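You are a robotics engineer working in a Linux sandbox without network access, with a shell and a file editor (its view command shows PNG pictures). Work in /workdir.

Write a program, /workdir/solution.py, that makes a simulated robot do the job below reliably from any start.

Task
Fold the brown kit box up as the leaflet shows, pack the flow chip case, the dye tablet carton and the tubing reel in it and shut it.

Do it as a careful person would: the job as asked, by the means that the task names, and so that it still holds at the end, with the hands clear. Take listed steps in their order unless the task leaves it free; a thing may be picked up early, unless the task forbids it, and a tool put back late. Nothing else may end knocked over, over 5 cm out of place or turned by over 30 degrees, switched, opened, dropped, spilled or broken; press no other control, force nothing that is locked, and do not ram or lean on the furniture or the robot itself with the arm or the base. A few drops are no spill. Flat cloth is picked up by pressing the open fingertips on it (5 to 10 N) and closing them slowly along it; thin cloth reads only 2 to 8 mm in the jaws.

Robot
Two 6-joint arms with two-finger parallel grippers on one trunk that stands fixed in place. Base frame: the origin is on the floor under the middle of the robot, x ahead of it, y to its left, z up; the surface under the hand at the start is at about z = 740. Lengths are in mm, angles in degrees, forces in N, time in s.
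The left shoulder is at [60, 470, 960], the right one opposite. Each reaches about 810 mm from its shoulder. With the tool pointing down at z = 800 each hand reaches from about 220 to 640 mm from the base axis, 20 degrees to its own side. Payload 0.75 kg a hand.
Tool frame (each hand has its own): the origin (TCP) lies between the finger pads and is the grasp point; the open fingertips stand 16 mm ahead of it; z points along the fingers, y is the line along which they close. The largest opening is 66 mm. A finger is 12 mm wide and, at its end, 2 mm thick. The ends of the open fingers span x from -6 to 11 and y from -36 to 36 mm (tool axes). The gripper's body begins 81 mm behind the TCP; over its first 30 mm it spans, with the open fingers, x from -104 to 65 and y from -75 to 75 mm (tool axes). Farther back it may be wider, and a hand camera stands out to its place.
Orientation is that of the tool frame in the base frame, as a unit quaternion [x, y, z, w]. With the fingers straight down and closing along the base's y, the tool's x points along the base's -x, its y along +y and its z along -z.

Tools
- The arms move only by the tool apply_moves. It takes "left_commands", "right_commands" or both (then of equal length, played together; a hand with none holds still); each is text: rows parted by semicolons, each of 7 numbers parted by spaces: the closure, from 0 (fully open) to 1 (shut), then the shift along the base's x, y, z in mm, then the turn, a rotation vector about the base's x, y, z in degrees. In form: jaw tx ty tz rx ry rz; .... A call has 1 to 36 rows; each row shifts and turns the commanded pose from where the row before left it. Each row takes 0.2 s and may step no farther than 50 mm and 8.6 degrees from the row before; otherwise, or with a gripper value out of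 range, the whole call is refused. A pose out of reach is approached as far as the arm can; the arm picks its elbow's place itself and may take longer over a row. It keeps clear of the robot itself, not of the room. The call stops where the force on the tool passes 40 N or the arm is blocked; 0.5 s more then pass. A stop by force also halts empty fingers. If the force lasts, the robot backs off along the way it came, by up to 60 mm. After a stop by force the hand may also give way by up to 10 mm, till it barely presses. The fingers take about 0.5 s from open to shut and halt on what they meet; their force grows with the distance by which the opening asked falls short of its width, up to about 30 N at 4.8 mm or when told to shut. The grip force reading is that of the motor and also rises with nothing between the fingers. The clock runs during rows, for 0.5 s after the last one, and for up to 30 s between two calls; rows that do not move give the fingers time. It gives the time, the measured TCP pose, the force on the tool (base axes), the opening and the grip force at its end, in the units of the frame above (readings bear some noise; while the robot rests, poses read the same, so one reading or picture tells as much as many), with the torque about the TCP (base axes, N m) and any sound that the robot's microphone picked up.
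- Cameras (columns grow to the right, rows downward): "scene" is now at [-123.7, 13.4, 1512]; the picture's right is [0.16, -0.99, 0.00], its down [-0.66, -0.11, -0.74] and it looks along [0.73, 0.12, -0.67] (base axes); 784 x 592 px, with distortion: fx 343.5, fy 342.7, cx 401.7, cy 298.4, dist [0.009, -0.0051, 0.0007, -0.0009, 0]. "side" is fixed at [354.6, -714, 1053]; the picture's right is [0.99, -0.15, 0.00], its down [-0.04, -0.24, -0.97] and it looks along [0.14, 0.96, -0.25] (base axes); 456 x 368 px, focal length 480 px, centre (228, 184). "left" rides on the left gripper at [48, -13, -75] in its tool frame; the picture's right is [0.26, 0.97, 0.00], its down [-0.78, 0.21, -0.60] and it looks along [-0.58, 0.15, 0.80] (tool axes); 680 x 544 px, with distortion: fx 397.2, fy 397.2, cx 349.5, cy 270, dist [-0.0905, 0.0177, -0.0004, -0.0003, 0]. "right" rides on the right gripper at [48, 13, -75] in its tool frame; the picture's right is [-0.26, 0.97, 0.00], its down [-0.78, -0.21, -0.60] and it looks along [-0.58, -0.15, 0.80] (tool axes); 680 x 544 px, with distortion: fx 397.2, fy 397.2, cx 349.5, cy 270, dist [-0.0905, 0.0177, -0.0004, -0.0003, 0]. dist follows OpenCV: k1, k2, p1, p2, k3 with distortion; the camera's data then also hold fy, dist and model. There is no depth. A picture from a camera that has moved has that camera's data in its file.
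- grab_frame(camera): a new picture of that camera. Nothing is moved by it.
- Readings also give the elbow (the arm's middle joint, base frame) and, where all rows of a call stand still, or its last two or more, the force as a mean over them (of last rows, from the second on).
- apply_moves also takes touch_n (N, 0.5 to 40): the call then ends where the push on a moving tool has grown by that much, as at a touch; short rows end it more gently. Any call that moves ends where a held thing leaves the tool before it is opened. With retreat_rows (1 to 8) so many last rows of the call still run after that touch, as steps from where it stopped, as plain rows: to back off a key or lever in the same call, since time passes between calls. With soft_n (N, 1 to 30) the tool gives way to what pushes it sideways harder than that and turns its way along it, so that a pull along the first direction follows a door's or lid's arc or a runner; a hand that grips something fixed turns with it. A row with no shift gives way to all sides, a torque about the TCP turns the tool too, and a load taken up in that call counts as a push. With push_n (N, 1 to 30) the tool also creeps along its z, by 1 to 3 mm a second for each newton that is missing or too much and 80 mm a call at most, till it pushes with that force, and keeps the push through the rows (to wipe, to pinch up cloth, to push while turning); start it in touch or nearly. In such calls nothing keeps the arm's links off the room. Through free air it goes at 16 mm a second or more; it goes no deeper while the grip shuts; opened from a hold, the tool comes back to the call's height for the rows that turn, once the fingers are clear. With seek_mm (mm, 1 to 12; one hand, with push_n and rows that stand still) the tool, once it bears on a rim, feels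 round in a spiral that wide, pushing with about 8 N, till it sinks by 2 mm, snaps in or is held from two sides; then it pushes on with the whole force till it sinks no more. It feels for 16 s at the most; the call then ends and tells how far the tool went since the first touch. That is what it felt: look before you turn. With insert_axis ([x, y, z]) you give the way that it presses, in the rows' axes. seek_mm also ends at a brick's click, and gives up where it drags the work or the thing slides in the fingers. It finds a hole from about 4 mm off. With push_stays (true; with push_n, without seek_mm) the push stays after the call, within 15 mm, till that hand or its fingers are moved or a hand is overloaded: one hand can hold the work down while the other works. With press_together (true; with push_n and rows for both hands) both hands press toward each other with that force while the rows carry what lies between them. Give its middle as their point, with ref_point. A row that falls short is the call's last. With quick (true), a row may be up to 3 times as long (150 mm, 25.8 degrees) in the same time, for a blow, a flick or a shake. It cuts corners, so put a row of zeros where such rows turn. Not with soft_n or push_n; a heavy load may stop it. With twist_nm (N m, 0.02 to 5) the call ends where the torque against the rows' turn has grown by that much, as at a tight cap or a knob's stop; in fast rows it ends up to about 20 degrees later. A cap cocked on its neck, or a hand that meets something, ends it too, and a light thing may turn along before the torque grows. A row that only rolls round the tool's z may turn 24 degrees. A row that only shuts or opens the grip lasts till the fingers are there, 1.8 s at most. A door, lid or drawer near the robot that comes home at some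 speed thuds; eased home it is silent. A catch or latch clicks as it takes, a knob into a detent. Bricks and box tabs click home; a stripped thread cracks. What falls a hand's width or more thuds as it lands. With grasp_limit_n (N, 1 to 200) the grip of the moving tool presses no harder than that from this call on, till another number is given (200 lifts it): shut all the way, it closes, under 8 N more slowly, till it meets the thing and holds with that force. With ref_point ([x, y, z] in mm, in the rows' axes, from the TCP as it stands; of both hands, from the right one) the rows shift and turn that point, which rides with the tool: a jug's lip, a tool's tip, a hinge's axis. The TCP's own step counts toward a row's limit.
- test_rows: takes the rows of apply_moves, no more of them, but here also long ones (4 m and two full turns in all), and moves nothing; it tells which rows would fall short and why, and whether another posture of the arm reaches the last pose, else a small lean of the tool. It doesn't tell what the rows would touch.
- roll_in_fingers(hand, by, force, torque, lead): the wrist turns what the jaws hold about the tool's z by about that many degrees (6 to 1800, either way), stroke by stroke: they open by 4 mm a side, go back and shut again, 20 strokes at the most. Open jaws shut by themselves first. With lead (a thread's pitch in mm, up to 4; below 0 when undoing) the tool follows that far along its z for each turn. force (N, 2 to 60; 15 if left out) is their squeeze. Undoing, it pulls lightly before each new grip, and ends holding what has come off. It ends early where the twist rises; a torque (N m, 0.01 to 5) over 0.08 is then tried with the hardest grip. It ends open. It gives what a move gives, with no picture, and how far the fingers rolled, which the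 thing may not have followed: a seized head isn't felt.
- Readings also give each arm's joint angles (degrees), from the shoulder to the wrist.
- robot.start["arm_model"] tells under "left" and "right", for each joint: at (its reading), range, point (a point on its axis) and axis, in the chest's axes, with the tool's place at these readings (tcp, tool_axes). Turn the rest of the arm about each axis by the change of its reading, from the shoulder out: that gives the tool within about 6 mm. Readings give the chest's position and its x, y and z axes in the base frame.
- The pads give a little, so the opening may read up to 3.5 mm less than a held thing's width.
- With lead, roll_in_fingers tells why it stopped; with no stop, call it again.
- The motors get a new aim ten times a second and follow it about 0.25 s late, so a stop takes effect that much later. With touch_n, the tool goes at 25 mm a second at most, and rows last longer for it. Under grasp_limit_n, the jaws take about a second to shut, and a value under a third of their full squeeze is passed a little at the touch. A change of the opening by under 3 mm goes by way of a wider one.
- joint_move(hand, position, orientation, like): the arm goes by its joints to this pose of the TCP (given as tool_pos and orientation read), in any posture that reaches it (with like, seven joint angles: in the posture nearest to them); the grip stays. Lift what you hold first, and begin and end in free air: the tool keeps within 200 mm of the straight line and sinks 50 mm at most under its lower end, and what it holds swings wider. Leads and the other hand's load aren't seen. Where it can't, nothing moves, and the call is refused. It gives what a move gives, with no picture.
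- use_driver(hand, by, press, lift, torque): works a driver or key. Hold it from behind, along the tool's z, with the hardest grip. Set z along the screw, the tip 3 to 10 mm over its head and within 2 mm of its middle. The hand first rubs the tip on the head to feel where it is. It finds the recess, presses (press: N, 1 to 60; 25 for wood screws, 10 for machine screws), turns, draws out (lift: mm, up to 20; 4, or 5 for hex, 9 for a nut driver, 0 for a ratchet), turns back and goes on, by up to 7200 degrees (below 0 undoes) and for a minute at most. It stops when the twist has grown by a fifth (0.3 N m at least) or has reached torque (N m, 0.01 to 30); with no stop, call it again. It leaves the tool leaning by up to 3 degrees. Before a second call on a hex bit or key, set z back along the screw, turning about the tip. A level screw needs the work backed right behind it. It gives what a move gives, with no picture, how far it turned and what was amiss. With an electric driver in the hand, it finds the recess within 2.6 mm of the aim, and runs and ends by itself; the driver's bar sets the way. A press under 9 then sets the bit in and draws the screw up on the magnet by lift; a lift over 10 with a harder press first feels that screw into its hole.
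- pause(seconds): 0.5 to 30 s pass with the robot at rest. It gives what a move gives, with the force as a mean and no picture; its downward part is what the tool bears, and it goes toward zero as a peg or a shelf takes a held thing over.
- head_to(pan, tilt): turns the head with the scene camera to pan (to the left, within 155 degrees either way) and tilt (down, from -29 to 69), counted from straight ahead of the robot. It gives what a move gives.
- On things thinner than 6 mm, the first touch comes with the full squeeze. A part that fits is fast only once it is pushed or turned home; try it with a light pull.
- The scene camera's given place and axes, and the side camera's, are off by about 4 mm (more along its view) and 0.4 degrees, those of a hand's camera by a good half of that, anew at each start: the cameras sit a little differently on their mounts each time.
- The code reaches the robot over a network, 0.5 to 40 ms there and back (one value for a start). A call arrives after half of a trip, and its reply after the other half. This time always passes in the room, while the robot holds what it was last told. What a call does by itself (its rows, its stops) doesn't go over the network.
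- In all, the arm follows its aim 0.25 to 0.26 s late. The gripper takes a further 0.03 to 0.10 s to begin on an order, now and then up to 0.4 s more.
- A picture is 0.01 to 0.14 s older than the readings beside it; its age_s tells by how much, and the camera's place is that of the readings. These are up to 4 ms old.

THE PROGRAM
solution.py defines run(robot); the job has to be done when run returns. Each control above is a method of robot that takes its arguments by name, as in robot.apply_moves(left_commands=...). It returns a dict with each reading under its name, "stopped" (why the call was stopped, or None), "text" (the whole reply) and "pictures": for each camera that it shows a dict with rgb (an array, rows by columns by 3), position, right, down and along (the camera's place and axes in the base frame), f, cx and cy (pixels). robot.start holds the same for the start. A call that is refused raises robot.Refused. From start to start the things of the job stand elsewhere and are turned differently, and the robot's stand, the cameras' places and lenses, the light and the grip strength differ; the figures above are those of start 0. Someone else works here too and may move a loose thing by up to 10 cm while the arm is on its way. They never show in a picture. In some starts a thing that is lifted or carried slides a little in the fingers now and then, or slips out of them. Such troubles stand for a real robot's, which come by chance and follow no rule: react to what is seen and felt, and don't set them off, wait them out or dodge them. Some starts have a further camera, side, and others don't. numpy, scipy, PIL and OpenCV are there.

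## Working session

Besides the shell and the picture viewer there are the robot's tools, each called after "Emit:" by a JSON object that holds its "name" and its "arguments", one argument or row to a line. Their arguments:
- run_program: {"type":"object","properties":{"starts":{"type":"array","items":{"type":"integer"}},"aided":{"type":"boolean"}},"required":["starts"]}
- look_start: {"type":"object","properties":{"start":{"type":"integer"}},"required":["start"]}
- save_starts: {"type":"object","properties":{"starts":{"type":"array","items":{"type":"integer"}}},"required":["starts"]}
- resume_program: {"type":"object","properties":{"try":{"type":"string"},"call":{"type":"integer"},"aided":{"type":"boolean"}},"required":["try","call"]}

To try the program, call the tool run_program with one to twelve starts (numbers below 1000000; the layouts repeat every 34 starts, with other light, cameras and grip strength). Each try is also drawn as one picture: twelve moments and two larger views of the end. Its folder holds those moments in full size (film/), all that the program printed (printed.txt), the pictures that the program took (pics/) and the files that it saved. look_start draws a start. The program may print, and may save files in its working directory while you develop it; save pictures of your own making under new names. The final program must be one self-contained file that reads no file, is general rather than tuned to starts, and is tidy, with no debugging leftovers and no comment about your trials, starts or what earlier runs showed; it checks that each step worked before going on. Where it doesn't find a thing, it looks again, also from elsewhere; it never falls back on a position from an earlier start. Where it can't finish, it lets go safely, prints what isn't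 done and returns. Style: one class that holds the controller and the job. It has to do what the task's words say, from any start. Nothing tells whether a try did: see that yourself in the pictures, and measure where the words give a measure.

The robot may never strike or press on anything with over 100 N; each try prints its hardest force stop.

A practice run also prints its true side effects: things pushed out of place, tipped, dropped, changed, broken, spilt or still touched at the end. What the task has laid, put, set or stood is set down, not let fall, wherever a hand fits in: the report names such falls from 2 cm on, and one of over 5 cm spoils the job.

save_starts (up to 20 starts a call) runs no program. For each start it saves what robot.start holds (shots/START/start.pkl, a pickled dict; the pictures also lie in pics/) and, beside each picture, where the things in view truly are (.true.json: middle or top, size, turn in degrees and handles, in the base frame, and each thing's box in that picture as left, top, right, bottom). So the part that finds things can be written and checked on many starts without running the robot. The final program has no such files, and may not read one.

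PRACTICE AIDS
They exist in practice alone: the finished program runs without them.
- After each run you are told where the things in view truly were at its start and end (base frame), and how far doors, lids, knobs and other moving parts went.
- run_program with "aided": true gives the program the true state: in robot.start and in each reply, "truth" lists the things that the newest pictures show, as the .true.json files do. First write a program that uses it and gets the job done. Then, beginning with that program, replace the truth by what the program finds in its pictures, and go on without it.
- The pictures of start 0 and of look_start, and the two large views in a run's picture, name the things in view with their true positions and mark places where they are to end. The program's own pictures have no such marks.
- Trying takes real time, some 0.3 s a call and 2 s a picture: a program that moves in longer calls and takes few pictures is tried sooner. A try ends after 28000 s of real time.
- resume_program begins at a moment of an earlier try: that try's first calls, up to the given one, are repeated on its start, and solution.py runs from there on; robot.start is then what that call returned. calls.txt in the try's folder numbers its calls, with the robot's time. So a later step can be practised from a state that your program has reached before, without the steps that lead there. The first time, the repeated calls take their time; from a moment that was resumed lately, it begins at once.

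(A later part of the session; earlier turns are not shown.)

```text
truly, parts that move: brown kit box right back ear turns from 90 (shut) to 0 (open) degrees: 0 at the start, -18.6 to 162.5 on the way, 89.9 at the end; brown kit box right side turns from 90 (shut) to 0 (open) degrees: -0 at the start, -0 to 142.9 on the way, 89.7 at the end; brown kit box right lid wing turns from 90 (shut) to 0 (open) degrees: 0 at the start, 0 to 157.3 on the way, 92.9 at the end; brown kit box back wall turns from 90 (shut) to 0 (open) degrees: -0 at the start, -2.3 to 90.6 on the way, 87.7 at the end; brown kit box inner wall turns from 90 (shut) to 0 (open) degrees: 0 at the start, 0 to 102.1 on the way, 99.6 at the end; brown kit box wall top turns from 90 (shut) to 0 (open) degrees: -0 at the start, -0.1 to 91.2 on the way, 79.5 at the end; brown kit box right front ear turns from 90 (shut) to 0 (open) degrees: -0 at the start, -18.7 to 152.1 on the way, 89.6 at the end; brown kit box front wall turns from 90 (shut) to 0 (open) degrees: -0 at the start, -0.3 to 91.9 on the way, 89.5 at the end

start 66: the program ran to its end; ended at 2264 s after 924 calls; force stops 0; side effects: none; picture: runs/065_start66/film.png
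truly, at the start (base frame, mm): brown kit box middle [275.0, 108.0, 741.0], turned -173.0 degrees; flow chip case middle [422.0, 334.0, 749.0], turned 176.0 degrees; brown kit box inside top [275.0, 107.0, 743.0], turned -173.0 degrees; dye tablet carton middle [409.0, 446.0, 749.0], turned -106.0 degrees; tubing reel middle [353.0, -269.0, 749.0], turned 5.0 degrees; brown kit box back wall middle [287.0, 7.0, 741.0], turned to -0.0 degrees (shut 90.0, open 0.0); brown kit box right back ear middle [180.0, -5.0, 741.0], turned to 0.0 degrees (shut 90.0, open 0.0); brown kit box lid middle [298.0, -90.0, 741.0], turned to 0.0 degrees (shut 90.0, open 0.0); brown kit box left back ear middle [393.0, 20.0, 741.0], turned to 0.0 degrees (shut 90.0, open 0.0); brown kit box right side middle [168.0, 96.0, 741.0], turned to -0.0 degrees (shut 90.0, open 0.0); brown kit box right lid wing middle [203.0, -104.0, 741.0], turned to 0.0 degrees (shut 90.0, open 0.0); brown kit box left side middle [381.0, 121.0, 741.0], turned to -0.0 degrees (shut 90.0, open 0.0); brown kit box left lid wing middle [394.0, -81.0, 741.0], turned to 0.0 degrees (shut 90.0, open 0.0); brown kit box inner wall middle [256.0, 267.0, 741.0], turned to -0.0 degrees (shut 90.0, open 0.0); brown kit box left front ear middle [369.0, 223.0, 741.0], turned to -0.0 degrees (shut 90.0, open 0.0); brown kit box front wall middle [263.0, 210.0, 741.0], turned to -0.0 degrees (shut 90.0, open 0.0)
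truly, at the end (base frame, mm): brown kit box middle [302.0, 29.0, 741.0], turned -179.0 degrees; flow chip case middle [268.0, 35.0, 752.0], turned 90.0 degrees; brown kit box inside top [302.0, 27.0, 743.0], turned -179.0 degrees; dye tablet carton middle [329.0, 57.0, 752.0], turned 3.0 degrees; tubing reel middle [331.0, -6.0, 752.0], turned -156.0 degrees; brown kit box wall top middle [301.0, 103.0, 793.0], turned to 79.2 degrees (shut 90.0, open 0.0); brown kit box front wall middle [301.0, 106.0, 767.0], turned to 89.6 degrees (shut 90.0, open 0.0); brown kit box left front ear middle [353.0, 103.0, 767.0], turned to 89.6 degrees (shut 90.0, open 0.0); brown kit box inner wall middle [301.0, 99.0, 769.0], turned to 99.9 degrees (shut 90.0, open 0.0); brown kit box lid flap middle [301.0, 94.0, 765.0], turned to 84.9 degrees (shut 90.0, open 0.0); brown kit box right front ear middle [248.0, 102.0, 767.0], turned to 89.6 degrees (shut 90.0, open 0.0); brown kit box back wall middle [303.0, -49.0, 767.0], turned to 87.7 degrees (shut 90.0, open 0.0); brown kit box left back ear middle [356.0, -43.0, 767.0], turned to 89.9 degrees (shut 90.0, open 0.0); brown kit box lid middle [302.0, 22.0, 789.0], turned to 94.9 degrees (shut 90.0, open 0.0); brown kit box right back ear middle [250.0, -45.0, 767.0], turned to 89.9 degrees (shut 90.0, open 0.0); brown kit box left side middle [384.0, 31.0, 767.0], turned to 89.7 degrees (shut 90.0, open 0.0)
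truly, parts that move: brown kit box back wall turns from 90 (shut) to 0 (open) degrees: -0 at the start, -2.4 to 90.5 on the way, 87.7 at the end; brown kit box right back ear turns from 90 (shut) to 0 (open) degrees: 0 at the start, -24.8 to 159.7 on the way, 89.9 at the end; brown kit box lid turns from 90 (shut) to 0 (open) degrees: 0 at the start, 0 to 94.9 on the way, 94.9 at the end; brown kit box left back ear turns from 90 (shut) to 0 (open) degrees: 0 at the start, -13.8 to 157.8 on the way, 89.9 at the end; brown kit box right side turns from 90 (shut) to 0 (open) degrees: -0 at the start, -0.2 to 145.1 on the way, 89.7 at the end; brown kit box right lid wing turns from 90 (shut) to 0 (open) degrees: 0 at the start, 0 to 155.6 on the way, 91.7 at the end; brown kit box left side turns from 90 (shut) to 0 (open) degrees: -0 at the start, -0 to 141.3 on the way, 89.7 at the end; brown kit box left lid wing turns from 90 (shut) to 0 (open) degrees: 0 at the start, 0 to 155.3 on the way, 91.4 at the end

start 78: the program ran to its end; ended at 1848 s after 840 calls; force stops 0; side effects: none; picture: runs/065_start78/film.png
truly, at the start (base frame, mm): brown kit box middle [365.0, 40.0, 741.0], turned 157.0 degrees; flow chip case middle [366.0, 267.0, 749.0], turned 17.0 degrees; brown kit box inside top [365.0, 38.0, 743.0], turned 157.0 degrees; dye tablet carton middle [476.0, 302.0, 749.0], turned -46.0 degrees; tubing reel middle [453.0, -258.0, 749.0], turned 31.0 degrees; brown kit box inner wall middle [428.0, 187.0, 741.0], turned to -0.0 degrees (shut 90.0, open 0.0); brown kit box wall top middle [417.0, 161.0, 741.0], turned to -0.0 degrees (shut 90.0, open 0.0); brown kit box right front ear middle [307.0, 176.0, 741.0],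 turned to -0.0 degrees (shut 90.0, open 0.0); brown kit box front wall middle [406.0, 134.0, 741.0], turned to -0.0 degrees (shut 90.0, open 0.0); brown kit box back wall middle [325.0, -54.0, 741.0], turned to -0.0 degrees (shut 90.0, open 0.0); brown kit box lid middle [287.0, -143.0, 741.0], turned to 0.0 degrees (shut 90.0, open 0.0); brown kit box right back ear middle [227.0, -12.0, 741.0], turned to 0.0 degrees (shut 90.0, open 0.0); brown kit box right lid wing middle [197.0, -108.0, 741.0], turned to 0.0 degrees (shut 90.0, open 0.0); brown kit box right side middle [267.0, 82.0, 741.0], turned to -0.0 degrees (shut 90.0, open 0.0); brown kit box left front ear middle [504.0, 92.0, 741.0], turned to -0.0 degrees (shut 90.0, open 0.0); brown kit box left lid wing middle [375.0, -184.0, 741.0], turned to 0.0 degrees (shut 90.0, open 0.0)
truly, at the end (base frame, mm): brown kit box middle [389.0, 33.0, 741.0], turned -178.0 degrees; flow chip case middle [357.0, 36.0, 752.0], turned -88.0 degrees; brown kit box inside top [389.0, 31.0, 743.0], turned -178.0 degrees; dye tablet carton middle [423.0, 65.0, 752.0], turned 2.0 degrees; tubing reel middle [419.0, -2.0, 752.0], turned 8.0 degrees; brown kit box wall top middle [387.0, 106.0, 793.0], turned to 81.6 degrees (shut 90.0, open 0.0); brown kit box front wall middle [387.0, 110.0, 767.0], turned to 89.5 degrees (shut 90.0, open 0.0); brown kit box right front ear middle [335.0, 105.0, 767.0], turned to 89.6 degrees (shut 90.0, open 0.0); brown kit box inner wall middle [387.0, 103.0, 768.0], turned to 97.5 degrees (shut 90.0, open 0.0); brown kit box lid flap middle [388.0, 98.0, 765.0], turned to 84.8 degrees (shut 90.0, open 0.0); brown kit box left front ear middle [440.0, 108.0, 767.0], turned to 89.6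 degrees (shut 90.0, open 0.0); brown kit box right back ear middle [339.0, -42.0, 767.0], turned to 89.7 degrees (shut 90.0, open 0.0); brown kit box back wall middle [392.0, -45.0, 767.0], turned to 87.7 degrees (shut 90.0, open 0.0); brown kit box lid middle [390.0, 26.0, 789.0], turned to 94.9 degrees (shut 90.0, open 0.0); brown kit box right side middle [308.0, 31.0, 767.0], turned to 89.7 degrees (shut 90.0, open 0.0); brown kit box right lid wing middle [314.0, 26.0, 770.0], turned to 92.7 degrees (shut 90.0, open 0.0)
truly, parts that move: brown kit box inner wall turns from 90 (shut) to 0 (open) degrees: -0 at the start, -0 to 98.8 on the way, 97.5 at the end; brown kit box wall top turns from 90 (shut) to 0 (open) degrees: -0 at the start, -0 to 96.4 on the way, 81.6 at the end; brown kit box right front ear turns from 90 (shut) to 0 (open) degrees: -0 at the start, -21.4 to 154.1 on the way, 89.6 at the end; brown kit box front wall turns from 90 (shut) to 0 (open) degrees: -0 at the start, -0.3 to 91.3 on the way, 89.5 at the end; brown kit box back wall turns from 90 (shut) to 0 (open) degrees: -0 at the start, -3.7 to 90.5 on the way, 87.7 at the end; brown kit box lid turns from 90 (shut) to 0 (open) degrees: 0 at the start, 0 to 94.9 on the way, 94.9 at the end; brown kit box right back ear turns from 90 (shut) to 0 (open) degrees: 0 at the start, -21.4 to 155.2 on the way, 89.7 at the end; brown kit box right lid wing turns from 90 (shut) to 0 (open) degrees: 0 at the start, 0 to 157.4 on the way, 92.7 at the end

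start 34: the program ran to its end; ended at 1648 s after 779 calls; force stops 0; side effects: none; picture: runs/065_start34/film.png
truly, at the start (base frame, mm): brown kit box middle [463.0, 105.0, 741.0], turned 165.0 degrees; flow chip case middle [533.0, 386.0, 749.0], turned 170.0 degrees; brown kit box inside top [462.0, 104.0, 743.0], turned 165.0 degrees; dye tablet carton middle [466.0, 496.0, 749.0], turned -11.0 degrees; tubing reel middle [538.0, -210.0, 749.0], turned -90.0 degrees; brown kit box inner wall middle [504.0, 259.0, 741.0], turned to 0.0 degrees (shut 90.0, open 0.0); brown kit box wall top middle [496.0, 232.0, 741.0], turned to -0.0 degrees (shut 90.0, open 0.0); brown kit box front wall middle [489.0, 204.0, 741.0], turned to -0.0 degrees (shut 90.0, open 0.0); brown kit box right front ear middle [385.0, 232.0, 741.0], turned to -0.0 degrees (shut 90.0, open 0.0); brown kit box right lid wing middle [317.0, -66.0, 741.0], turned to 0.0 degrees (shut 90.0, open 0.0); brown kit box right back ear middle [333.0, 34.0, 741.0], turned to 0.0 degrees (shut 90.0, open 0.0); brown kit box left front ear middle [592.0, 177.0, 741.0], turned to -0.0 degrees (shut 90.0, open 0.0); brown kit box lid middle [411.0, -87.0, 741.0], turned to 0.0 degrees (shut 90.0, open 0.0); brown kit box back wall middle [436.0, 6.0, 741.0], turned to -0.0 degrees (shut 90.0, open 0.0); brown kit box right side middle [359.0, 133.0, 741.0], turned to -0.0 degrees (shut 90.0, open 0.0); brown kit box lid flap middle [388.0, -177.0, 741.0], turned to 0.0 degrees (shut 90.0, open 0.0)
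truly, at the end (base frame, mm): brown kit box middle [384.0, 38.0, 741.0], turned -179.0 degrees; flow chip case middle [350.0, 46.0, 752.0], turned 91.0 degrees; brown kit box inside top [384.0, 36.0, 743.0], turned -179.0 degrees; dye tablet carton middle [414.0, 59.0, 752.0], turned -179.0 degrees; tubing reel middle [413.0, 4.0, 752.0], turned 95.0 degrees; brown kit box wall top middle [383.0, 112.0, 793.0], turned to 80.5 degrees (shut 90.0, open 0.0); brown kit box right front ear middle [331.0, 111.0, 767.0], turned to 89.6 degrees (shut 90.0, open 0.0); brown kit box front wall middle [383.0, 115.0, 767.0], turned to 89.5 degrees (shut 90.0, open 0.0); brown kit box inner wall middle [383.0, 108.0, 768.0], turned to 98.6 degrees (shut 90.0, open 0.0); brown kit box lid flap middle [383.0, 103.0, 765.0], turned to 84.9 degrees (shut 90.0, open 0.0); brown kit box left front ear middle [436.0, 112.0, 767.0], turned to 89.6 degrees (shut 90.0, open 0.0); brown kit box lid middle [384.0, 31.0, 789.0], turned to 94.9 degrees (shut 90.0, open 0.0); brown kit box right back ear middle [332.0, -36.0, 767.0], turned to 89.8 degrees (shut 90.0, open 0.0); brown kit box back wall middle [385.0, -40.0, 767.0], turned to 87.7 degrees (shut 90.0, open 0.0); brown kit box right side middle [302.0, 37.0, 767.0], turned to 89.7 degrees (shut 90.0, open 0.0); brown kit box right lid wing middle [308.0, 32.0, 770.0], turned to 91.5 degrees (shut 90.0, open 0.0)
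truly, parts that move: brown kit box inner wall turns from 90 (shut) to 0 (open) degrees: 0 at the start, 0 to 100.5 on the way, 98.6 at the end; brown kit box wall top turns from 90 (shut) to 0 (open) degrees: -0 at the start, -0.1 to 96.5 on the way, 80.5 at the end; brown kit box front wall turns from 90 (shut) to 0 (open) degrees: -0 at the start, -0.3 to 91.7 on the way, 89.5 at the end; brown kit box right front ear turns from 90 (shut) to 0 (open) degrees: -0 at the start, -24.1 to 152 on the way, 89.6 at the end; brown kit box right lid wing turns from 90 (shut) to 0 (open) degrees: 0 at the start, 0 to 155.1 on the way, 91.5 at the end; brown kit box right back ear turns from 90 (shut) to 0 (open) degrees: 0 at the start, -24.1 to 154.7 on the way, 89.8 at the end; brown kit box left front ear turns from 90 (shut) to 0 (open) degrees: -0 at the start, -11.2 to 152.9 on the way, 89.6 at the end; brown kit box lid turns from 90 (shut) to 0 (open) degrees: 0 at the start, 0 to 94.9 on the way, 94.9 at the end

start 45: the program ran to its end; ended at 1704 s after 804 calls; force stops 0; side effects: none; picture: runs/065_start45/film.png
truly, at the start (base frame, mm): brown kit box middle [476.0, 87.0, 741.0], turned 168.0 degrees; flow chip case middle [333.0, 276.0, 749.0], turned 2.0 degrees; brown kit box inside top [475.0, 85.0, 743.0], turned 168.0 degrees; dye tablet carton middle [384.0, 395.0, 749.0], turned -130.0 degrees; tubing reel middle [431.0, -352.0, 749.0], turned 50.0 degrees; brown kit box right front ear middle [391.0, 209.0, 741.0], turned to -0.0 degrees (shut 90.0, open 0.0); brown kit box inner wall middle [508.0, 243.0, 741.0], turned to -0.0 degrees (shut 90.0, open 0.0); brown kit box wall top middle [502.0, 215.0, 741.0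], turned to -0.0 degrees (shut 90.0, open 0.0); brown kit box front wall middle [496.0, 187.0, 741.0], turned to -0.0 degrees (shut 90.0, open 0.0); brown kit box right lid wing middle [341.0, -92.0, 741.0], turned to 0.0 degrees (shut 90.0, open 0.0); brown kit box right side middle [371.0, 108.0, 741.0], turned to -0.0 degrees (shut 90.0, open 0.0); brown kit box right back ear middle [350.0, 9.0, 741.0], turned to 0.0 degrees (shut 90.0, open 0.0); brown kit box lid middle [436.0, -108.0, 741.0], turned to 0.0 degrees (shut 90.0, open 0.0); brown kit box back wall middle [455.0, -13.0, 741.0], turned to -0.0 degrees (shut 90.0, open 0.0); brown kit box lid flap middle [417.0, -199.0, 741.0], turned to 0.0 degrees (shut 90.0, open 0.0); brown kit box left front ear middle [601.0, 166.0, 741.0], turned to -0.0 degrees (shut 90.0, open 0.0)
truly, at the end (base frame, mm): brown kit box middle [384.0, 37.0, 741.0], turned -177.0 degrees; flow chip case middle [352.0, 42.0, 752.0], turned -87.0 degrees; brown kit box inside top [384.0, 36.0, 743.0], turned -177.0 degrees; dye tablet carton middle [414.0, 67.0, 752.0], turned 5.0 degrees; tubing reel middle [417.0, 4.0, 752.0], turned -133.0 degrees; brown kit box wall top middle [381.0, 111.0, 793.0], turned to 81.2 degrees (shut 90.0, open 0.0); brown kit box front wall middle [380.0, 114.0, 767.0], turned to 89.5 degrees (shut 90.0, open 0.0); brown kit box right front ear middle [328.0, 108.0, 767.0], turned to 89.6 degrees (shut 90.0, open 0.0); brown kit box inner wall middle [381.0, 107.0, 768.0], turned to 97.9 degrees (shut 90.0, open 0.0); brown kit box lid flap middle [381.0, 102.0, 765.0], turned to 84.8 degrees (shut 90.0, open 0.0); brown kit box left front ear middle [433.0, 113.0, 767.0], turned to 89.6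 degrees (shut 90.0, open 0.0); brown kit box right back ear middle [335.0, -39.0, 767.0], turned to 89.8 degrees (shut 90.0, open 0.0); brown kit box lid middle [384.0, 30.0, 789.0], turned to 94.9 degrees (shut 90.0, open 0.0); brown kit box back wall middle [388.0, -40.0, 767.0], turned to 87.7 degrees (shut 90.0, open 0.0); brown kit box right side middle [303.0, 33.0, 767.0], turned to 89.7 degrees (shut 90.0, open 0.0); brown kit box right lid wing middle [308.0, 29.0, 770.0], turned to 90.5 degrees (shut 90.0, open 0.0)
truly, parts that move: brown kit box right front ear turns from 90 (shut) to 0 (open) degrees: -0 at the start, -20 to 150.6 on the way, 89.6 at the end; brown kit box inner wall turns from 90 (shut) to 0 (open) degrees: -0 at the start, -0 to 100.2 on the way, 97.9 at the end; brown kit box wall top turns from 90 (shut) to 0 (open) degrees: -0 at the start, -0 to 95.7 on the way, 81.2 at the end; brown kit box front wall turns from 90 (shut) to 0 (open) degrees: -0 at the start, -0.2 to 91.8 on the way, 89.5 at the end; brown kit box right lid wing turns from 90 (shut) to 0 (open) degrees: 0 at the start, -0.3 to 154.2 on the way, 90.5 at the end; brown kit box right side turns from 90 (shut) to 0 (open) degrees: -0 at the start, -0 to 143.4 on the way, 89.7 at the end; brown kit box right back ear turns from 90 (shut) to 0 (open) degrees: 0 at the start, -20 to 163 on the way, 89.8 at the end; brown kit box lid turns from 90 (shut) to 0 (open) degrees: 0 at the start, 0 to 94.9 on the way, 94.9 at the end

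start 46: the program ran to its end; ended at 1704 s after 786 calls; force stops 0; side effects: none; picture: runs/065_start46/film.png
truly, at the start (base frame, mm): brown kit box middle [464.0, 38.0, 741.0], turned 160.0 degrees; flow chip case middle [395.0, 312.0, 749.0], turned 59.0 degrees; brown kit box inside top [463.0, 36.0, 743.0], turned 160.0 degrees; dye tablet carton middle [550.0, 342.0, 749.0], turned 153.0 degrees; tubing reel middle [503.0, -309.0, 749.0], turned -59.0 degrees; brown kit box right lid wing middle [305.0, -121.0, 741.0], turned to 0.0 degrees (shut 90.0, open 0.0); brown kit box right back ear middle [329.0, -22.0, 741.0], turned to 0.0 degrees (shut 90.0, open 0.0); brown kit box lid middle [397.0, -150.0, 741.0], turned to -0.0 degrees (shut 90.0, open 0.0); brown kit box back wall middle [430.0, -58.0, 741.0], turned to -0.0 degrees (shut 90.0, open 0.0); brown kit box lid flap middle [367.0, -237.0, 741.0], turned to 0.0 degrees (shut 90.0, open 0.0); brown kit box right side middle [363.0, 74.0, 741.0], turned to -0.0 degrees (shut 90.0, open 0.0); brown kit box left lid wing middle [487.0, -185.0, 741.0], turned to 0.0 degrees (shut 90.0, open 0.0); brown kit box left back ear middle [531.0, -94.0, 741.0], turned to 0.0 degrees (shut 90.0, open 0.0); brown kit box right front ear middle [397.0, 170.0, 741.0], turned to -0.0 degrees (shut 90.0, open 0.0); brown kit box inner wall middle [517.0, 188.0, 741.0], turned to -0.0 degrees (shut 90.0, open 0.0); brown kit box wall top middle [508.0, 162.0, 741.0], turned to -0.0 degrees (shut 90.0, open 0.0)
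truly, at the end (base frame, mm): brown kit box middle [428.0, 20.0, 741.0], turned 173.0 degrees; flow chip case middle [398.0, 30.0, 752.0], turned -97.0 degrees; brown kit box inside top [428.0, 18.0, 743.0], turned 173.0 degrees; dye tablet carton middle [462.0, 39.0, 752.0], turned 173.0 degrees; tubing reel middle [451.0, -25.0, 752.0], turned -177.0 degrees; brown kit box wall top middle [437.0, 93.0, 793.0], turned to 78.3 degrees (shut 90.0, open 0.0); brown kit box right front ear middle [386.0, 99.0, 767.0], turned to 89.6 degrees (shut 90.0, open 0.0); brown kit box front wall middle [438.0, 96.0, 767.0], turned to 89.6 degrees (shut 90.0, open 0.0); brown kit box inner wall middle [437.0, 89.0, 769.0], turned to 100.8 degrees (shut 90.0, open 0.0); brown kit box lid flap middle [436.0, 85.0, 765.0], turned to 84.9 degrees (shut 90.0, open 0.0); brown kit box left front ear middle [489.0, 86.0, 767.0], turned to 89.6 degrees (shut 90.0, open 0.0); brown kit box back wall middle [419.0, -57.0, 767.0], turned to 87.7 degrees (shut 90.0, open 0.0); brown kit box right back ear middle [367.0, -46.0, 767.0], turned to 89.9 degrees (shut 90.0, open 0.0); brown kit box right side middle [347.0, 30.0, 767.0], turned to 89.7 degrees (shut 90.0, open 0.0); brown kit box left back ear middle [472.0, -59.0, 767.0], turned to 89.8 degrees (shut 90.0, open 0.0); brown kit box right lid wing middle [352.0, 25.0, 770.0], turned to 92.8 degrees (shut 90.0, open 0.0)
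truly, parts that move: brown kit box right lid wing turns from 90 (shut) to 0 (open) degrees: 0 at the start, -0.3 to 157.9 on the way, 92.8 at the end; brown kit box right back ear turns from 90 (shut) to 0 (open) degrees: 0 at the start, -16.7 to 164 on the way, 89.9 at the end; brown kit box lid turns from 90 (shut) to 0 (open) degrees: -0 at the start, -0 to 94.9 on the way, 94.9 at the end; brown kit box back wall turns from 90 (shut) to 0 (open) degrees: -0 at the start, -2.7 to 88.4 on the way, 87.7 at the end; brown kit box lid flap turns from 90 (shut) to 0 (open) degrees: 0 at the start, 0 to 114 on the way, 84.9 at the end; brown kit box right side turns from 90 (shut) to 0 (open) degrees: -0 at the start, -0 to 142.2 on the way, 89.7 at the end; brown kit box left lid wing turns from 90 (shut) to 0 (open) degrees: 0 at the start, 0 to 157.1 on the way, 92.3 at the end; brown kit box left back ear turns from 90 (shut) to 0 (open) degrees: 0 at the start, -13.3 to 158 on the way, 89.8 at the end

start 24: the program ran to its end; ended at 1989 s after 909 calls; force stops 0; side effects: none; picture: runs/065_start24/film.png
truly, at the start (base frame, mm): brown kit box middle [373.0, 152.0, 741.0], turned -162.0 degrees; flow chip case middle [469.0, 462.0, 749.0], turned 5.0 degrees; brown kit box inside top [374.0, 151.0, 743.0], turned -162.0 degrees; dye tablet carton middle [467.0, 361.0, 749.0], turned 167.0 degrees; tubing reel middle [528.0, -276.0, 749.0], turned 65.0 degrees; brown kit box right back ear middle [302.0, 23.0, 741.0], turned to 0.0 degrees (shut 90.0, open 0.0); brown kit box right lid wing middle [343.0, -70.0, 741.0], turned to 0.0 degrees (shut 90.0, open 0.0); brown kit box inner wall middle [325.0, 305.0, 741.0],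 turned to 0.0 degrees (shut 90.0, open 0.0); brown kit box back wall middle [404.0, 55.0, 741.0], turned to -0.0 degrees (shut 90.0, open 0.0); brown kit box lid middle [433.0, -38.0, 741.0], turned to 0.0 degrees (shut 90.0, open 0.0); brown kit box left front ear middle [444.0, 282.0, 741.0], turned to -0.0 degrees (shut 90.0, open 0.0); brown kit box right side middle [271.0, 120.0, 741.0], turned to -0.0 degrees (shut 90.0, open 0.0); brown kit box wall top middle [333.0, 277.0, 741.0], turned to -0.0 degrees (shut 90.0, open 0.0); brown kit box front wall middle [342.0, 250.0, 741.0], turned to -0.0 degrees (shut 90.0, open 0.0); brown kit box lid flap middle [461.0, -126.0, 741.0], turned to 0.0 degrees (shut 90.0, open 0.0); brown kit box left lid wing middle [526.0, -11.0, 741.0], turned to 0.0 degrees (shut 90.0, open 0.0)
truly, at the end (base frame, mm): brown kit box middle [386.0, 27.0, 741.0], turned -177.0 degrees; flow chip case middle [354.0, 30.0, 752.0], turned -87.0 degrees; brown kit box inside top [386.0, 25.0, 743.0], turned -177.0 degrees; dye tablet carton middle [414.0, 53.0, 752.0], turned 4.0 degrees; tubing reel middle [413.0, -9.0, 752.0], turned 6.0 degrees; brown kit box wall top middle [382.0, 100.0, 793.0], turned to 79.5 degrees (shut 90.0, open 0.0); brown kit box front wall middle [382.0, 103.0, 767.0], turned to 89.5 degrees (shut 90.0, open 0.0); brown kit box right front ear middle [330.0, 97.0, 767.0], turned to 89.6 degrees (shut 90.0, open 0.0); brown kit box inner wall middle [382.0, 96.0, 769.0], turned to 99.6 degrees (shut 90.0, open 0.0); brown kit box lid flap middle [383.0, 92.0, 765.0], turned to 84.8 degrees (shut 90.0, open 0.0); brown kit box left front ear middle [435.0, 103.0, 767.0], turned to 89.6 degrees (shut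 90.0, open 0.0); brown kit box right back ear middle [337.0, -49.0, 767.0], turned to 89.8 degrees (shut 90.0, open 0.0); brown kit box back wall middle [390.0, -51.0, 767.0], turned to 87.7 degrees (shut 90.0, open 0.0); brown kit box lid middle [387.0, 20.0, 789.0], turned to 94.9 degrees (shut 90.0, open 0.0); brown kit box left back ear middle [443.0, -44.0, 767.0], turned to 89.8 degrees (shut 90.0, open 0.0); brown kit box right side middle [305.0, 22.0, 767.0], turned to 89.7 degrees (shut 90.0, open 0.0)
truly, parts that move: brown kit box right back ear turns from 90 (shut) to 0 (open) degrees: 0 at the start, -21.6 to 158.8 on the way, 89.8 at the end; brown kit box right lid wing turns from 90 (shut) to 0 (open) degrees: 0 at the start, 0 to 152 on the way, 89.5 at the end; brown kit box inner wall turns from 90 (shut) to 0 (open) degrees: 0 at the start, 0 to 100.4 on the way, 99.6 at the end; brown kit box back wall turns from 90 (shut) to 0 (open) degrees: -0 at the start, -2.9 to 90.5 on the way, 87.7 at the end; brown kit box lid turns from 90 (shut) to 0 (open) degrees: 0 at the start, 0 to 94.9 on the way, 94.9 at the end; brown kit box left front ear turns from 90 (shut) to 0 (open) degrees: -0 at the start, -14.1 to 149.9 on the way, 89.6 at the end; brown kit box right side turns from 90 (shut) to 0 (open) degrees: -0 at the start, -0 to 144 on the way, 89.7 at the end; brown kit box wall top turns from 90 (shut) to 0 (open) degrees: -0 at the start, -0.1 to 91.4 on the way, 79.5 at the end
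Setback: the flow chip case is not in the fingers
Setback: the flow chip case is not in the fingers
Setback: the tubing reel is not in the fingers

start 60: the program ran to its end; ended at 1916 s after 842 calls; force stops 0; side effects: none; picture: runs/065_start60/film.png
truly, at the start (base frame, mm): brown kit box middle [430.0, 128.0, 741.0], turned 155.0 degrees; flow chip case middle [502.0, 433.0, 749.0], turned 110.0 degrees; brown kit box inside top [429.0, 126.0, 743.0], turned 155.0 degrees; dye tablet carton middle [360.0, 367.0, 749.0], turned 30.0 degrees; tubing reel middle [275.0, -269.0, 749.0], turned -154.0 degrees; brown kit box right lid wing middle [257.0, -14.0, 741.0], turned to 0.0 degrees (shut 90.0, open 0.0); brown kit box right back ear middle [290.0, 81.0, 741.0], turned to 0.0 degrees (shut 90.0, open 0.0); brown kit box lid middle [345.0, -53.0, 741.0], turned to 0.0 degrees (shut 90.0, open 0.0); brown kit box back wall middle [387.0, 35.0, 741.0], turned to -0.0 degrees (shut 90.0, open 0.0); brown kit box lid flap middle [306.0, -136.0, 741.0], turned to 0.0 degrees (shut 90.0, open 0.0); brown kit box right side middle [333.0, 173.0, 741.0], turned to -0.0 degrees (shut 90.0, open 0.0); brown kit box left lid wing middle [431.0, -96.0, 741.0], turned to 0.0 degrees (shut 90.0, open 0.0); brown kit box left back ear middle [484.0, -10.0, 741.0], turned to 0.0 degrees (shut 90.0, open 0.0); brown kit box right front ear middle [377.0, 266.0, 741.0], turned to -0.0 degrees (shut 90.0, open 0.0); brown kit box inner wall middle [498.0, 272.0, 741.0], turned to -0.0 degrees (shut 90.0, open 0.0); brown kit box wall top middle [486.0, 247.0, 741.0], turned to -0.0 degrees (shut 90.0, open 0.0)
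truly, at the end (base frame, mm): brown kit box middle [416.0, 16.0, 741.0], turned 171.0 degrees; flow chip case middle [386.0, 30.0, 752.0], turned -100.0 degrees; brown kit box inside top [416.0, 15.0, 743.0], turned 171.0 degrees; dye tablet carton middle [447.0, 33.0, 752.0], turned 170.0 degrees; tubing reel middle [437.0, -23.0, 752.0], turned -179.0 degrees; brown kit box wall top middle [428.0, 89.0, 793.0], turned to 81.9 degrees (shut 90.0, open 0.0); brown kit box right front ear middle [376.0, 97.0, 767.0], turned to 89.6 degrees (shut 90.0, open 0.0); brown kit box front wall middle [429.0, 92.0, 767.0], turned to 89.5 degrees (shut 90.0, open 0.0); brown kit box inner wall middle [427.0, 85.0, 768.0], turned to 97.2 degrees (shut 90.0, open 0.0); brown kit box lid flap middle [427.0, 81.0, 765.0], turned to 84.8 degrees (shut 90.0, open 0.0); brown kit box back wall middle [404.0, -60.0, 767.0], turned to 87.7 degrees (shut 90.0, open 0.0); brown kit box left front ear middle [480.0, 81.0, 767.0], turned to 89.6 degrees (shut 90.0, open 0.0); brown kit box right back ear middle [352.0, -47.0, 767.0], turned to 89.9 degrees (shut 90.0, open 0.0); brown kit box left back ear middle [457.0, -64.0, 767.0], turned to 89.8 degrees (shut 90.0, open 0.0); brown kit box right side middle [336.0, 29.0, 767.0], turned to 89.7 degrees (shut 90.0, open 0.0); brown kit box right lid wing middle [340.0, 24.0, 770.0], turned to 91.1 degrees (shut 90.0, open 0.0)
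truly, parts that move: brown kit box right lid wing turns from 90 (shut) to 0 (open) degrees: 0 at the start, 0 to 154.2 on the way, 91.1 at the end; brown kit box right back ear turns from 90 (shut) to 0 (open) degrees: 0 at the start, -17.4 to 164.4 on the way, 89.9 at the end; brown kit box lid turns from 90 (shut) to 0 (open) degrees: 0 at the start, 0 to 94.9 on the way, 94.9 at the end; brown kit box back wall turns from 90 (shut) to 0 (open) degrees: -0 at the start, -3 to 90.5 on the way, 87.7 at the end; brown kit box lid flap turns from 90 (shut) to 0 (open) degrees: 0 at the start, 0 to 119.9 on the way, 84.8 at the end; brown kit box right side turns from 90 (shut) to 0 (open) degrees: -0 at the start, -0 to 142.5 on the way, 89.7 at the end; brown kit box left lid wing turns from 90 (shut) to 0 (open) degrees: 0 at the start, 0 to 152.2 on the way, 89.9 at the end; brown kit box left back ear turns from 90 (shut) to 0 (open) degrees: 0 at the start, -11.2 to 156.3 on the way, 89.8 at the end
Setback: the dye tablet carton is not in the fingers

start 31: the program ran to its end; ended at 1692 s after 775 calls; force stops 0; side effects: none; picture: runs/065_start31/film.png
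truly, at the start (base frame, mm): brown kit box middle [397.0, 100.0, 741.0], turned -151.0 degrees; flow chip case middle [695.0, 312.0, 749.0], turned -174.0 degrees; brown kit box inside top [397.0, 98.0, 743.0], turned -151.0 degrees; dye tablet carton middle [349.0, 378.0, 749.0], turned 172.0 degrees; tubing reel middle [317.0, -202.0, 749.0], turned -123.0 degrees; brown kit box left front ear middle [441.0, 241.0, 741.0], turned to -0.0 degrees (shut 90.0, open 0.0); brown kit box right side middle [303.0, 48.0, 741.0], turned to -0.0 degrees (shut 90.0, open 0.0); brown kit box right back ear middle [352.0, -41.0, 741.0], turned to 0.0 degrees (shut 90.0, open 0.0); brown kit box inner wall middle [319.0, 239.0, 741.0], turned to -0.0 degrees (shut 90.0, open 0.0); brown kit box wall top middle [333.0, 215.0, 741.0], turned to -0.0 degrees (shut 90.0, open 0.0); brown kit box front wall middle [347.0, 189.0, 741.0], turned to -0.0 degrees (shut 90.0, open 0.0); brown kit box left side middle [490.0, 152.0, 741.0], turned to -0.0 degrees (shut 90.0, open 0.0); brown kit box right front ear middle [253.0, 138.0, 741.0], turned to -0.0 degrees (shut 90.0, open 0.0); brown kit box back wall middle [446.0, 10.0, 741.0], turned to -0.0 degrees (shut 90.0, open 0.0); brown kit box right lid wing middle [410.0, -124.0, 741.0], turned to 0.0 degrees (shut 90.0, open 0.0); brown kit box lid middle [493.0, -75.0, 741.0], turned to 0.0 degrees (shut 90.0, open 0.0)
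truly, at the end (base frame, mm): brown kit box middle [408.0, 32.0, 741.0], turned 177.0 degrees; flow chip case middle [378.0, 37.0, 752.0], turned 87.0 degrees; brown kit box inside top [408.0, 30.0, 743.0], turned 177.0 degrees; dye tablet carton middle [439.0, 56.0, 752.0], turned -2.0 degrees; tubing reel middle [435.0, -5.0, 752.0], turned -68.0 degrees; brown kit box wall top middle [412.0, 105.0, 793.0], turned to 80.7 degrees (shut 90.0, open 0.0); brown kit box right front ear middle [359.0, 108.0, 767.0], turned to 89.6 degrees (shut 90.0, open 0.0); brown kit box front wall middle [412.0, 108.0, 767.0], turned to 89.5 degrees (shut 90.0, open 0.0); brown kit box inner wall middle [411.0, 101.0, 768.0], turned to 98.4 degrees (shut 90.0, open 0.0); brown kit box lid flap middle [411.0, 97.0, 765.0], turned to 85.0 degrees (shut 90.0, open 0.0); brown kit box left front ear middle [464.0, 102.0, 767.0], turned to 89.6 degrees (shut 90.0, open 0.0); brown kit box back wall middle [404.0, -46.0, 767.0], turned to 87.7 degrees (shut 90.0, open 0.0); brown kit box right back ear middle [351.0, -39.0, 767.0], turned to 89.7 degrees (shut 90.0, open 0.0); brown kit box right side middle [326.0, 36.0, 767.0], turned to 89.7 degrees (shut 90.0, open 0.0); brown kit box right lid wing middle [331.0, 31.0, 770.0], turned to 89.8 degrees (shut 90.0, open 0.0); brown kit box lid middle [407.0, 25.0, 789.0], turned to 94.8 degrees (shut 90.0, open 0.0)
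truly, parts that move: brown kit box left front ear turns from 90 (shut) to 0 (open) degrees: -0 at the start, -13.7 to 149.7 on the way, 89.6 at the end; brown kit box right side turns from 90 (shut) to 0 (open) degrees: -0 at the start, -0 to 145.3 on the way, 89.7 at the end; brown kit box right back ear turns from 90 (shut) to 0 (open) degrees: 0 at the start, -25.2 to 161.4 on the way, 89.7 at the end; brown kit box inner wall turns from 90 (shut) to 0 (open) degrees: -0 at the start, -0 to 100.4 on the way, 98.4 at the end; brown kit box wall top turns from 90 (shut) to 0 (open) degrees: -0 at the start, -0.1 to 96.1 on the way, 80.7 at the end; brown kit box front wall turns from 90 (shut) to 0 (open) degrees: -0 at the start, -0.2 to 91.3 on the way, 89.5 at the end; brown kit box left side turns from 90 (shut) to 0 (open) degrees: -0 at the start, -0 to 141.2 on the way, 89.7 at the end; brown kit box right front ear turns from 90 (shut) to 0 (open) degrees: -0 at the start, -25.2 to 152 on the way, 89.6 at the end

start 33: the program ran to its end; ended at 1909 s after 833 calls; force stops 0; side effects: none; picture: runs/065_start33/film.png
truly, at the start (base frame, mm): brown kit box middle [434.0, -61.0, 741.0], turned 165.0 degrees; flow chip case middle [462.0, 368.0, 749.0], turned 165.0 degrees; brown kit box inside top [433.0, -63.0, 743.0], turned 165.0 degrees; dye tablet carton middle [506.0, 239.0, 749.0], turned -144.0 degrees; tubing reel middle [542.0, -435.0, 749.0], turned 33.0 degrees; brown kit box right back ear middle [304.0, -131.0, 741.0], turned to 0.0 degrees (shut 90.0, open 0.0); brown kit box right side middle [330.0, -33.0, 741.0], turned to -0.0 degrees (shut 90.0, open 0.0); brown kit box back wall middle [407.0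, -160.0, 741.0], turned to -0.0 degrees (shut 90.0, open 0.0); brown kit box right lid wing middle [287.0, -231.0, 741.0], turned to 0.0 degrees (shut 90.0, open 0.0); brown kit box right front ear middle [357.0, 66.0, 741.0], turned to -0.0 degrees (shut 90.0, open 0.0); brown kit box inner wall middle [475.0, 93.0, 741.0], turned to 0.0 degrees (shut 90.0, open 0.0); brown kit box lid middle [381.0, -254.0, 741.0], turned to 0.0 degrees (shut 90.0, open 0.0); brown kit box wall top middle [468.0, 65.0, 741.0], turned to -0.0 degrees (shut 90.0, open 0.0); brown kit box front wall middle [460.0, 37.0, 741.0], turned to -0.0 degrees (shut 90.0, open 0.0); brown kit box left back ear middle [510.0, -188.0, 741.0], turned to 0.0 degrees (shut 90.0, open 0.0); brown kit box left side middle [537.0, -90.0, 741.0], turned to -0.0 degrees (shut 90.0, open 0.0)
truly, at the end (base frame, mm): brown kit box middle [388.0, 18.0, 741.0], turned -176.0 degrees; flow chip case middle [356.0, 22.0, 752.0], turned -86.0 degrees; brown kit box inside top [388.0, 16.0, 743.0], turned -176.0 degrees; dye tablet carton middle [417.0, 48.0, 752.0], turned 7.0 degrees; tubing reel middle [417.0, -17.0, 752.0], turned 33.0 degrees; brown kit box wall top middle [382.0, 91.0, 793.0], turned to 81.0 degrees (shut 90.0, open 0.0); brown kit box front wall middle [382.0, 95.0, 767.0], turned to 89.5 degrees (shut 90.0, open 0.0); brown kit box right front ear middle [330.0, 87.0, 767.0], turned to 89.6 degrees (shut 90.0, open 0.0); brown kit box inner wall middle [383.0, 88.0, 768.0], turned to 98.1 degrees (shut 90.0, open 0.0); brown kit box left front ear middle [434.0, 95.0, 767.0], turned to 89.6 degrees (shut 90.0, open 0.0); brown kit box lid flap middle [383.0, 83.0, 765.0], turned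 to 85.0 degrees (shut 90.0, open 0.0); brown kit box right back ear middle [341.0, -59.0, 767.0], turned to 89.8 degrees (shut 90.0, open 0.0); brown kit box back wall middle [394.0, -59.0, 767.0], turned to 87.7 degrees (shut 90.0, open 0.0); brown kit box left back ear middle [446.0, -51.0, 767.0], turned to 89.7 degrees (shut 90.0, open 0.0); brown kit box lid middle [388.0, 11.0, 789.0], turned to 94.8 degrees (shut 90.0, open 0.0); brown kit box right side middle [306.0, 12.0, 767.0], turned to 89.8 degrees (shut 90.0, open 0.0)
truly, parts that move: brown kit box right back ear turns from 90 (shut) to 0 (open) degrees: 0 at the start, -15.8 to 158.7 on the way, 89.8 at the end; brown kit box right side turns from 90 (shut) to 0 (open) degrees: -0 at the start, -0 to 142 on the way, 89.8 at the end; brown kit box back wall turns from 90 (shut) to 0 (open) degrees: -0 at the start, -3.3 to 90.5 on the way, 87.7 at the end; brown kit box right lid wing turns from 90 (shut) to 0 (open) degrees: 0 at the start, 0 to 152.4 on the way, 90.2 at the end; brown kit box right front ear turns from 90 (shut) to 0 (open) degrees: -0 at the start, -15.8 to 149 on the way, 89.6 at the end; brown kit box inner wall turns from 90 (shut) to 0 (open) degrees: 0 at the start, 0 to 100.3 on the way, 98.1 at the end; brown kit box lid turns from 90 (shut) to 0 (open) degrees: 0 at the start, 0 to 94.8 on the way, 94.8 at the end; brown kit box wall top turns from 90 (shut) to 0 (open) degrees: -0 at the start, -0.1 to 94 on the way, 81 at the end
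```

```bash
cd /workdir; for s in 41 59 61 66 78 34 45 46 24 60 31 33; do echo "== $s: $(grep -c 'DO ' runs/065_start$s/notes.txt) actions; $(grep -E 'SETBACK|TRACK|MOVED|EXC|things|slipped|press |shift|travel' runs/065_start$s/notes.txt | cut -c1-70 | tr '\n' ';')"; done
```

```text
== 41: 28 actions; [102] slipped 16.00;[111] slipped 16.00;[119] slipped 12.00;[194] shift 1.63 [402. -60. 350.] 0.70;[264] shift 1.50 [397. -26.   3.] 0.82;[678] shift 0.99 [402. -38.  11.] 0.70;[729] travel left 1.29;[735] shift 2.19 [394.  12.  12.] 0.73;[777] SETBACK the tubing reel is not in the fingers;[873] things [];
== 59: 27 actions; [50] SETBACK the flow chip case is not in the fingers;[119] slipped 20.00;[207] shift 6.64 [388.  54. 198.] 0.82;[304] shift 50.25 [388.  23. 184.] 0.82;[579] shift 2.18 [397.  56. 186.] 0.79;[753] shift 1.52 [398.  15. 186.] 0.74;[819] things [];
== 61: 26 actions; [102] slipped 12.00;[112] slipped 20.00;[119] slipped 8.00;[288] shift 49.95 [406.  56. 173.] 0.94;[735] shift 1.92 [396.  22. 181.] 0.82;[803] things [];
== 66: 29 actions; [87] slipped 16.00;[96] slipped 16.00;[126] shift 7.49 [318. 264. 180.] 2.60;[251] shift 7.19 [364. 261. 170.] 1.96;[285] shift 50.12 [364. 224. 169.] 1.15;[337] shift 2.23 [339. 100. 180.] 2.03;[381] shift 2.58 [296. 115. 178.] 1.09;[438] slipped 6.00;[626] shift 2.16 [334. -10. 168.] 1.39;[677] shift 7.67 [308.  30. 192.] 1.13;[725] shift 6.27 [310.  29. 180.] 0.70;[924] things [];
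== 78: 28 actions; [229] shift 2.01 [402.  63. 180.] 0.70;[295] shift 1.05 [374.  64. 179.] 0.70;[770] shift 1.64 [389.  34. 181.] 0.80;[840] things [];
== 34: 25 actions; [86] slipped 12.00;[96] slipped 20.00;[103] slipped 8.00;[708] shift 1.82 [384.  35. 180.] 0.86;[779] things [];
== 45: 27 actions; [120] slipped 8.00;[348] slipped 6.00;[736] shift 2.47 [381.  34. 181.] 0.82;[804] things [];
== 46: 26 actions; [100] slipped 4.00;[282] shift 0.92 [422.  51. 168.] 0.70;[721] shift 2.24 [428.  16. 173.] 0.79;[786] things [];
== 24: 30 actions; [85] slipped 20.00;[95] slipped 20.00;[103] slipped 12.00;[132] slipped 0.00;[137] slipped 0.00;[142] slipped 0.00;[222] shift 1.24 [410.  65. 184.] 0.70;[328] shift 1.05 [382.  28. 182.] 0.82;[603] shift 0.96 [388.  66. 181.] 0.70;[749] SETBACK the flow chip case is not in the fingers;[767] SETBACK the flow chip case is not in the fingers;[783] MOVED;[832] SETBACK the tubing reel is not in the fingers;[838] shift 1.22 [386.  22. 182.] 0.70;[909] things [];
== 60: 27 actions; [103] slipped 8.00;[203] shift 1.28 [382.  64. 167.] 0.70;[571] shift 0.96 [414.  62. 171.] 0.70;[744] SETBACK the dye tablet carton is not in the fingers;[771] shift 1.59 [414.  19. 171.] 0.70;[842] things [];
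== 31: 25 actions; [86] slipped 8.00;[261] shift 0.93 [394.  57. 173.] 0.74;[707] shift 1.23 [406.  30. 177.] 0.80;[775] things [];
== 33: 26 actions; [109] slipped 16.00;[118] slipped 16.00;[205] shift 1.03 [412.  54. 183.] 0.70;[305] shift 0.94 [409.  18. 182.] 0.81;[359] slipped 6.00;[589] shift 1.10 [414.  60. 183.] 0.89;[762] shift 1.52 [387.  18. 184.] 0.82;[833] things [];
```

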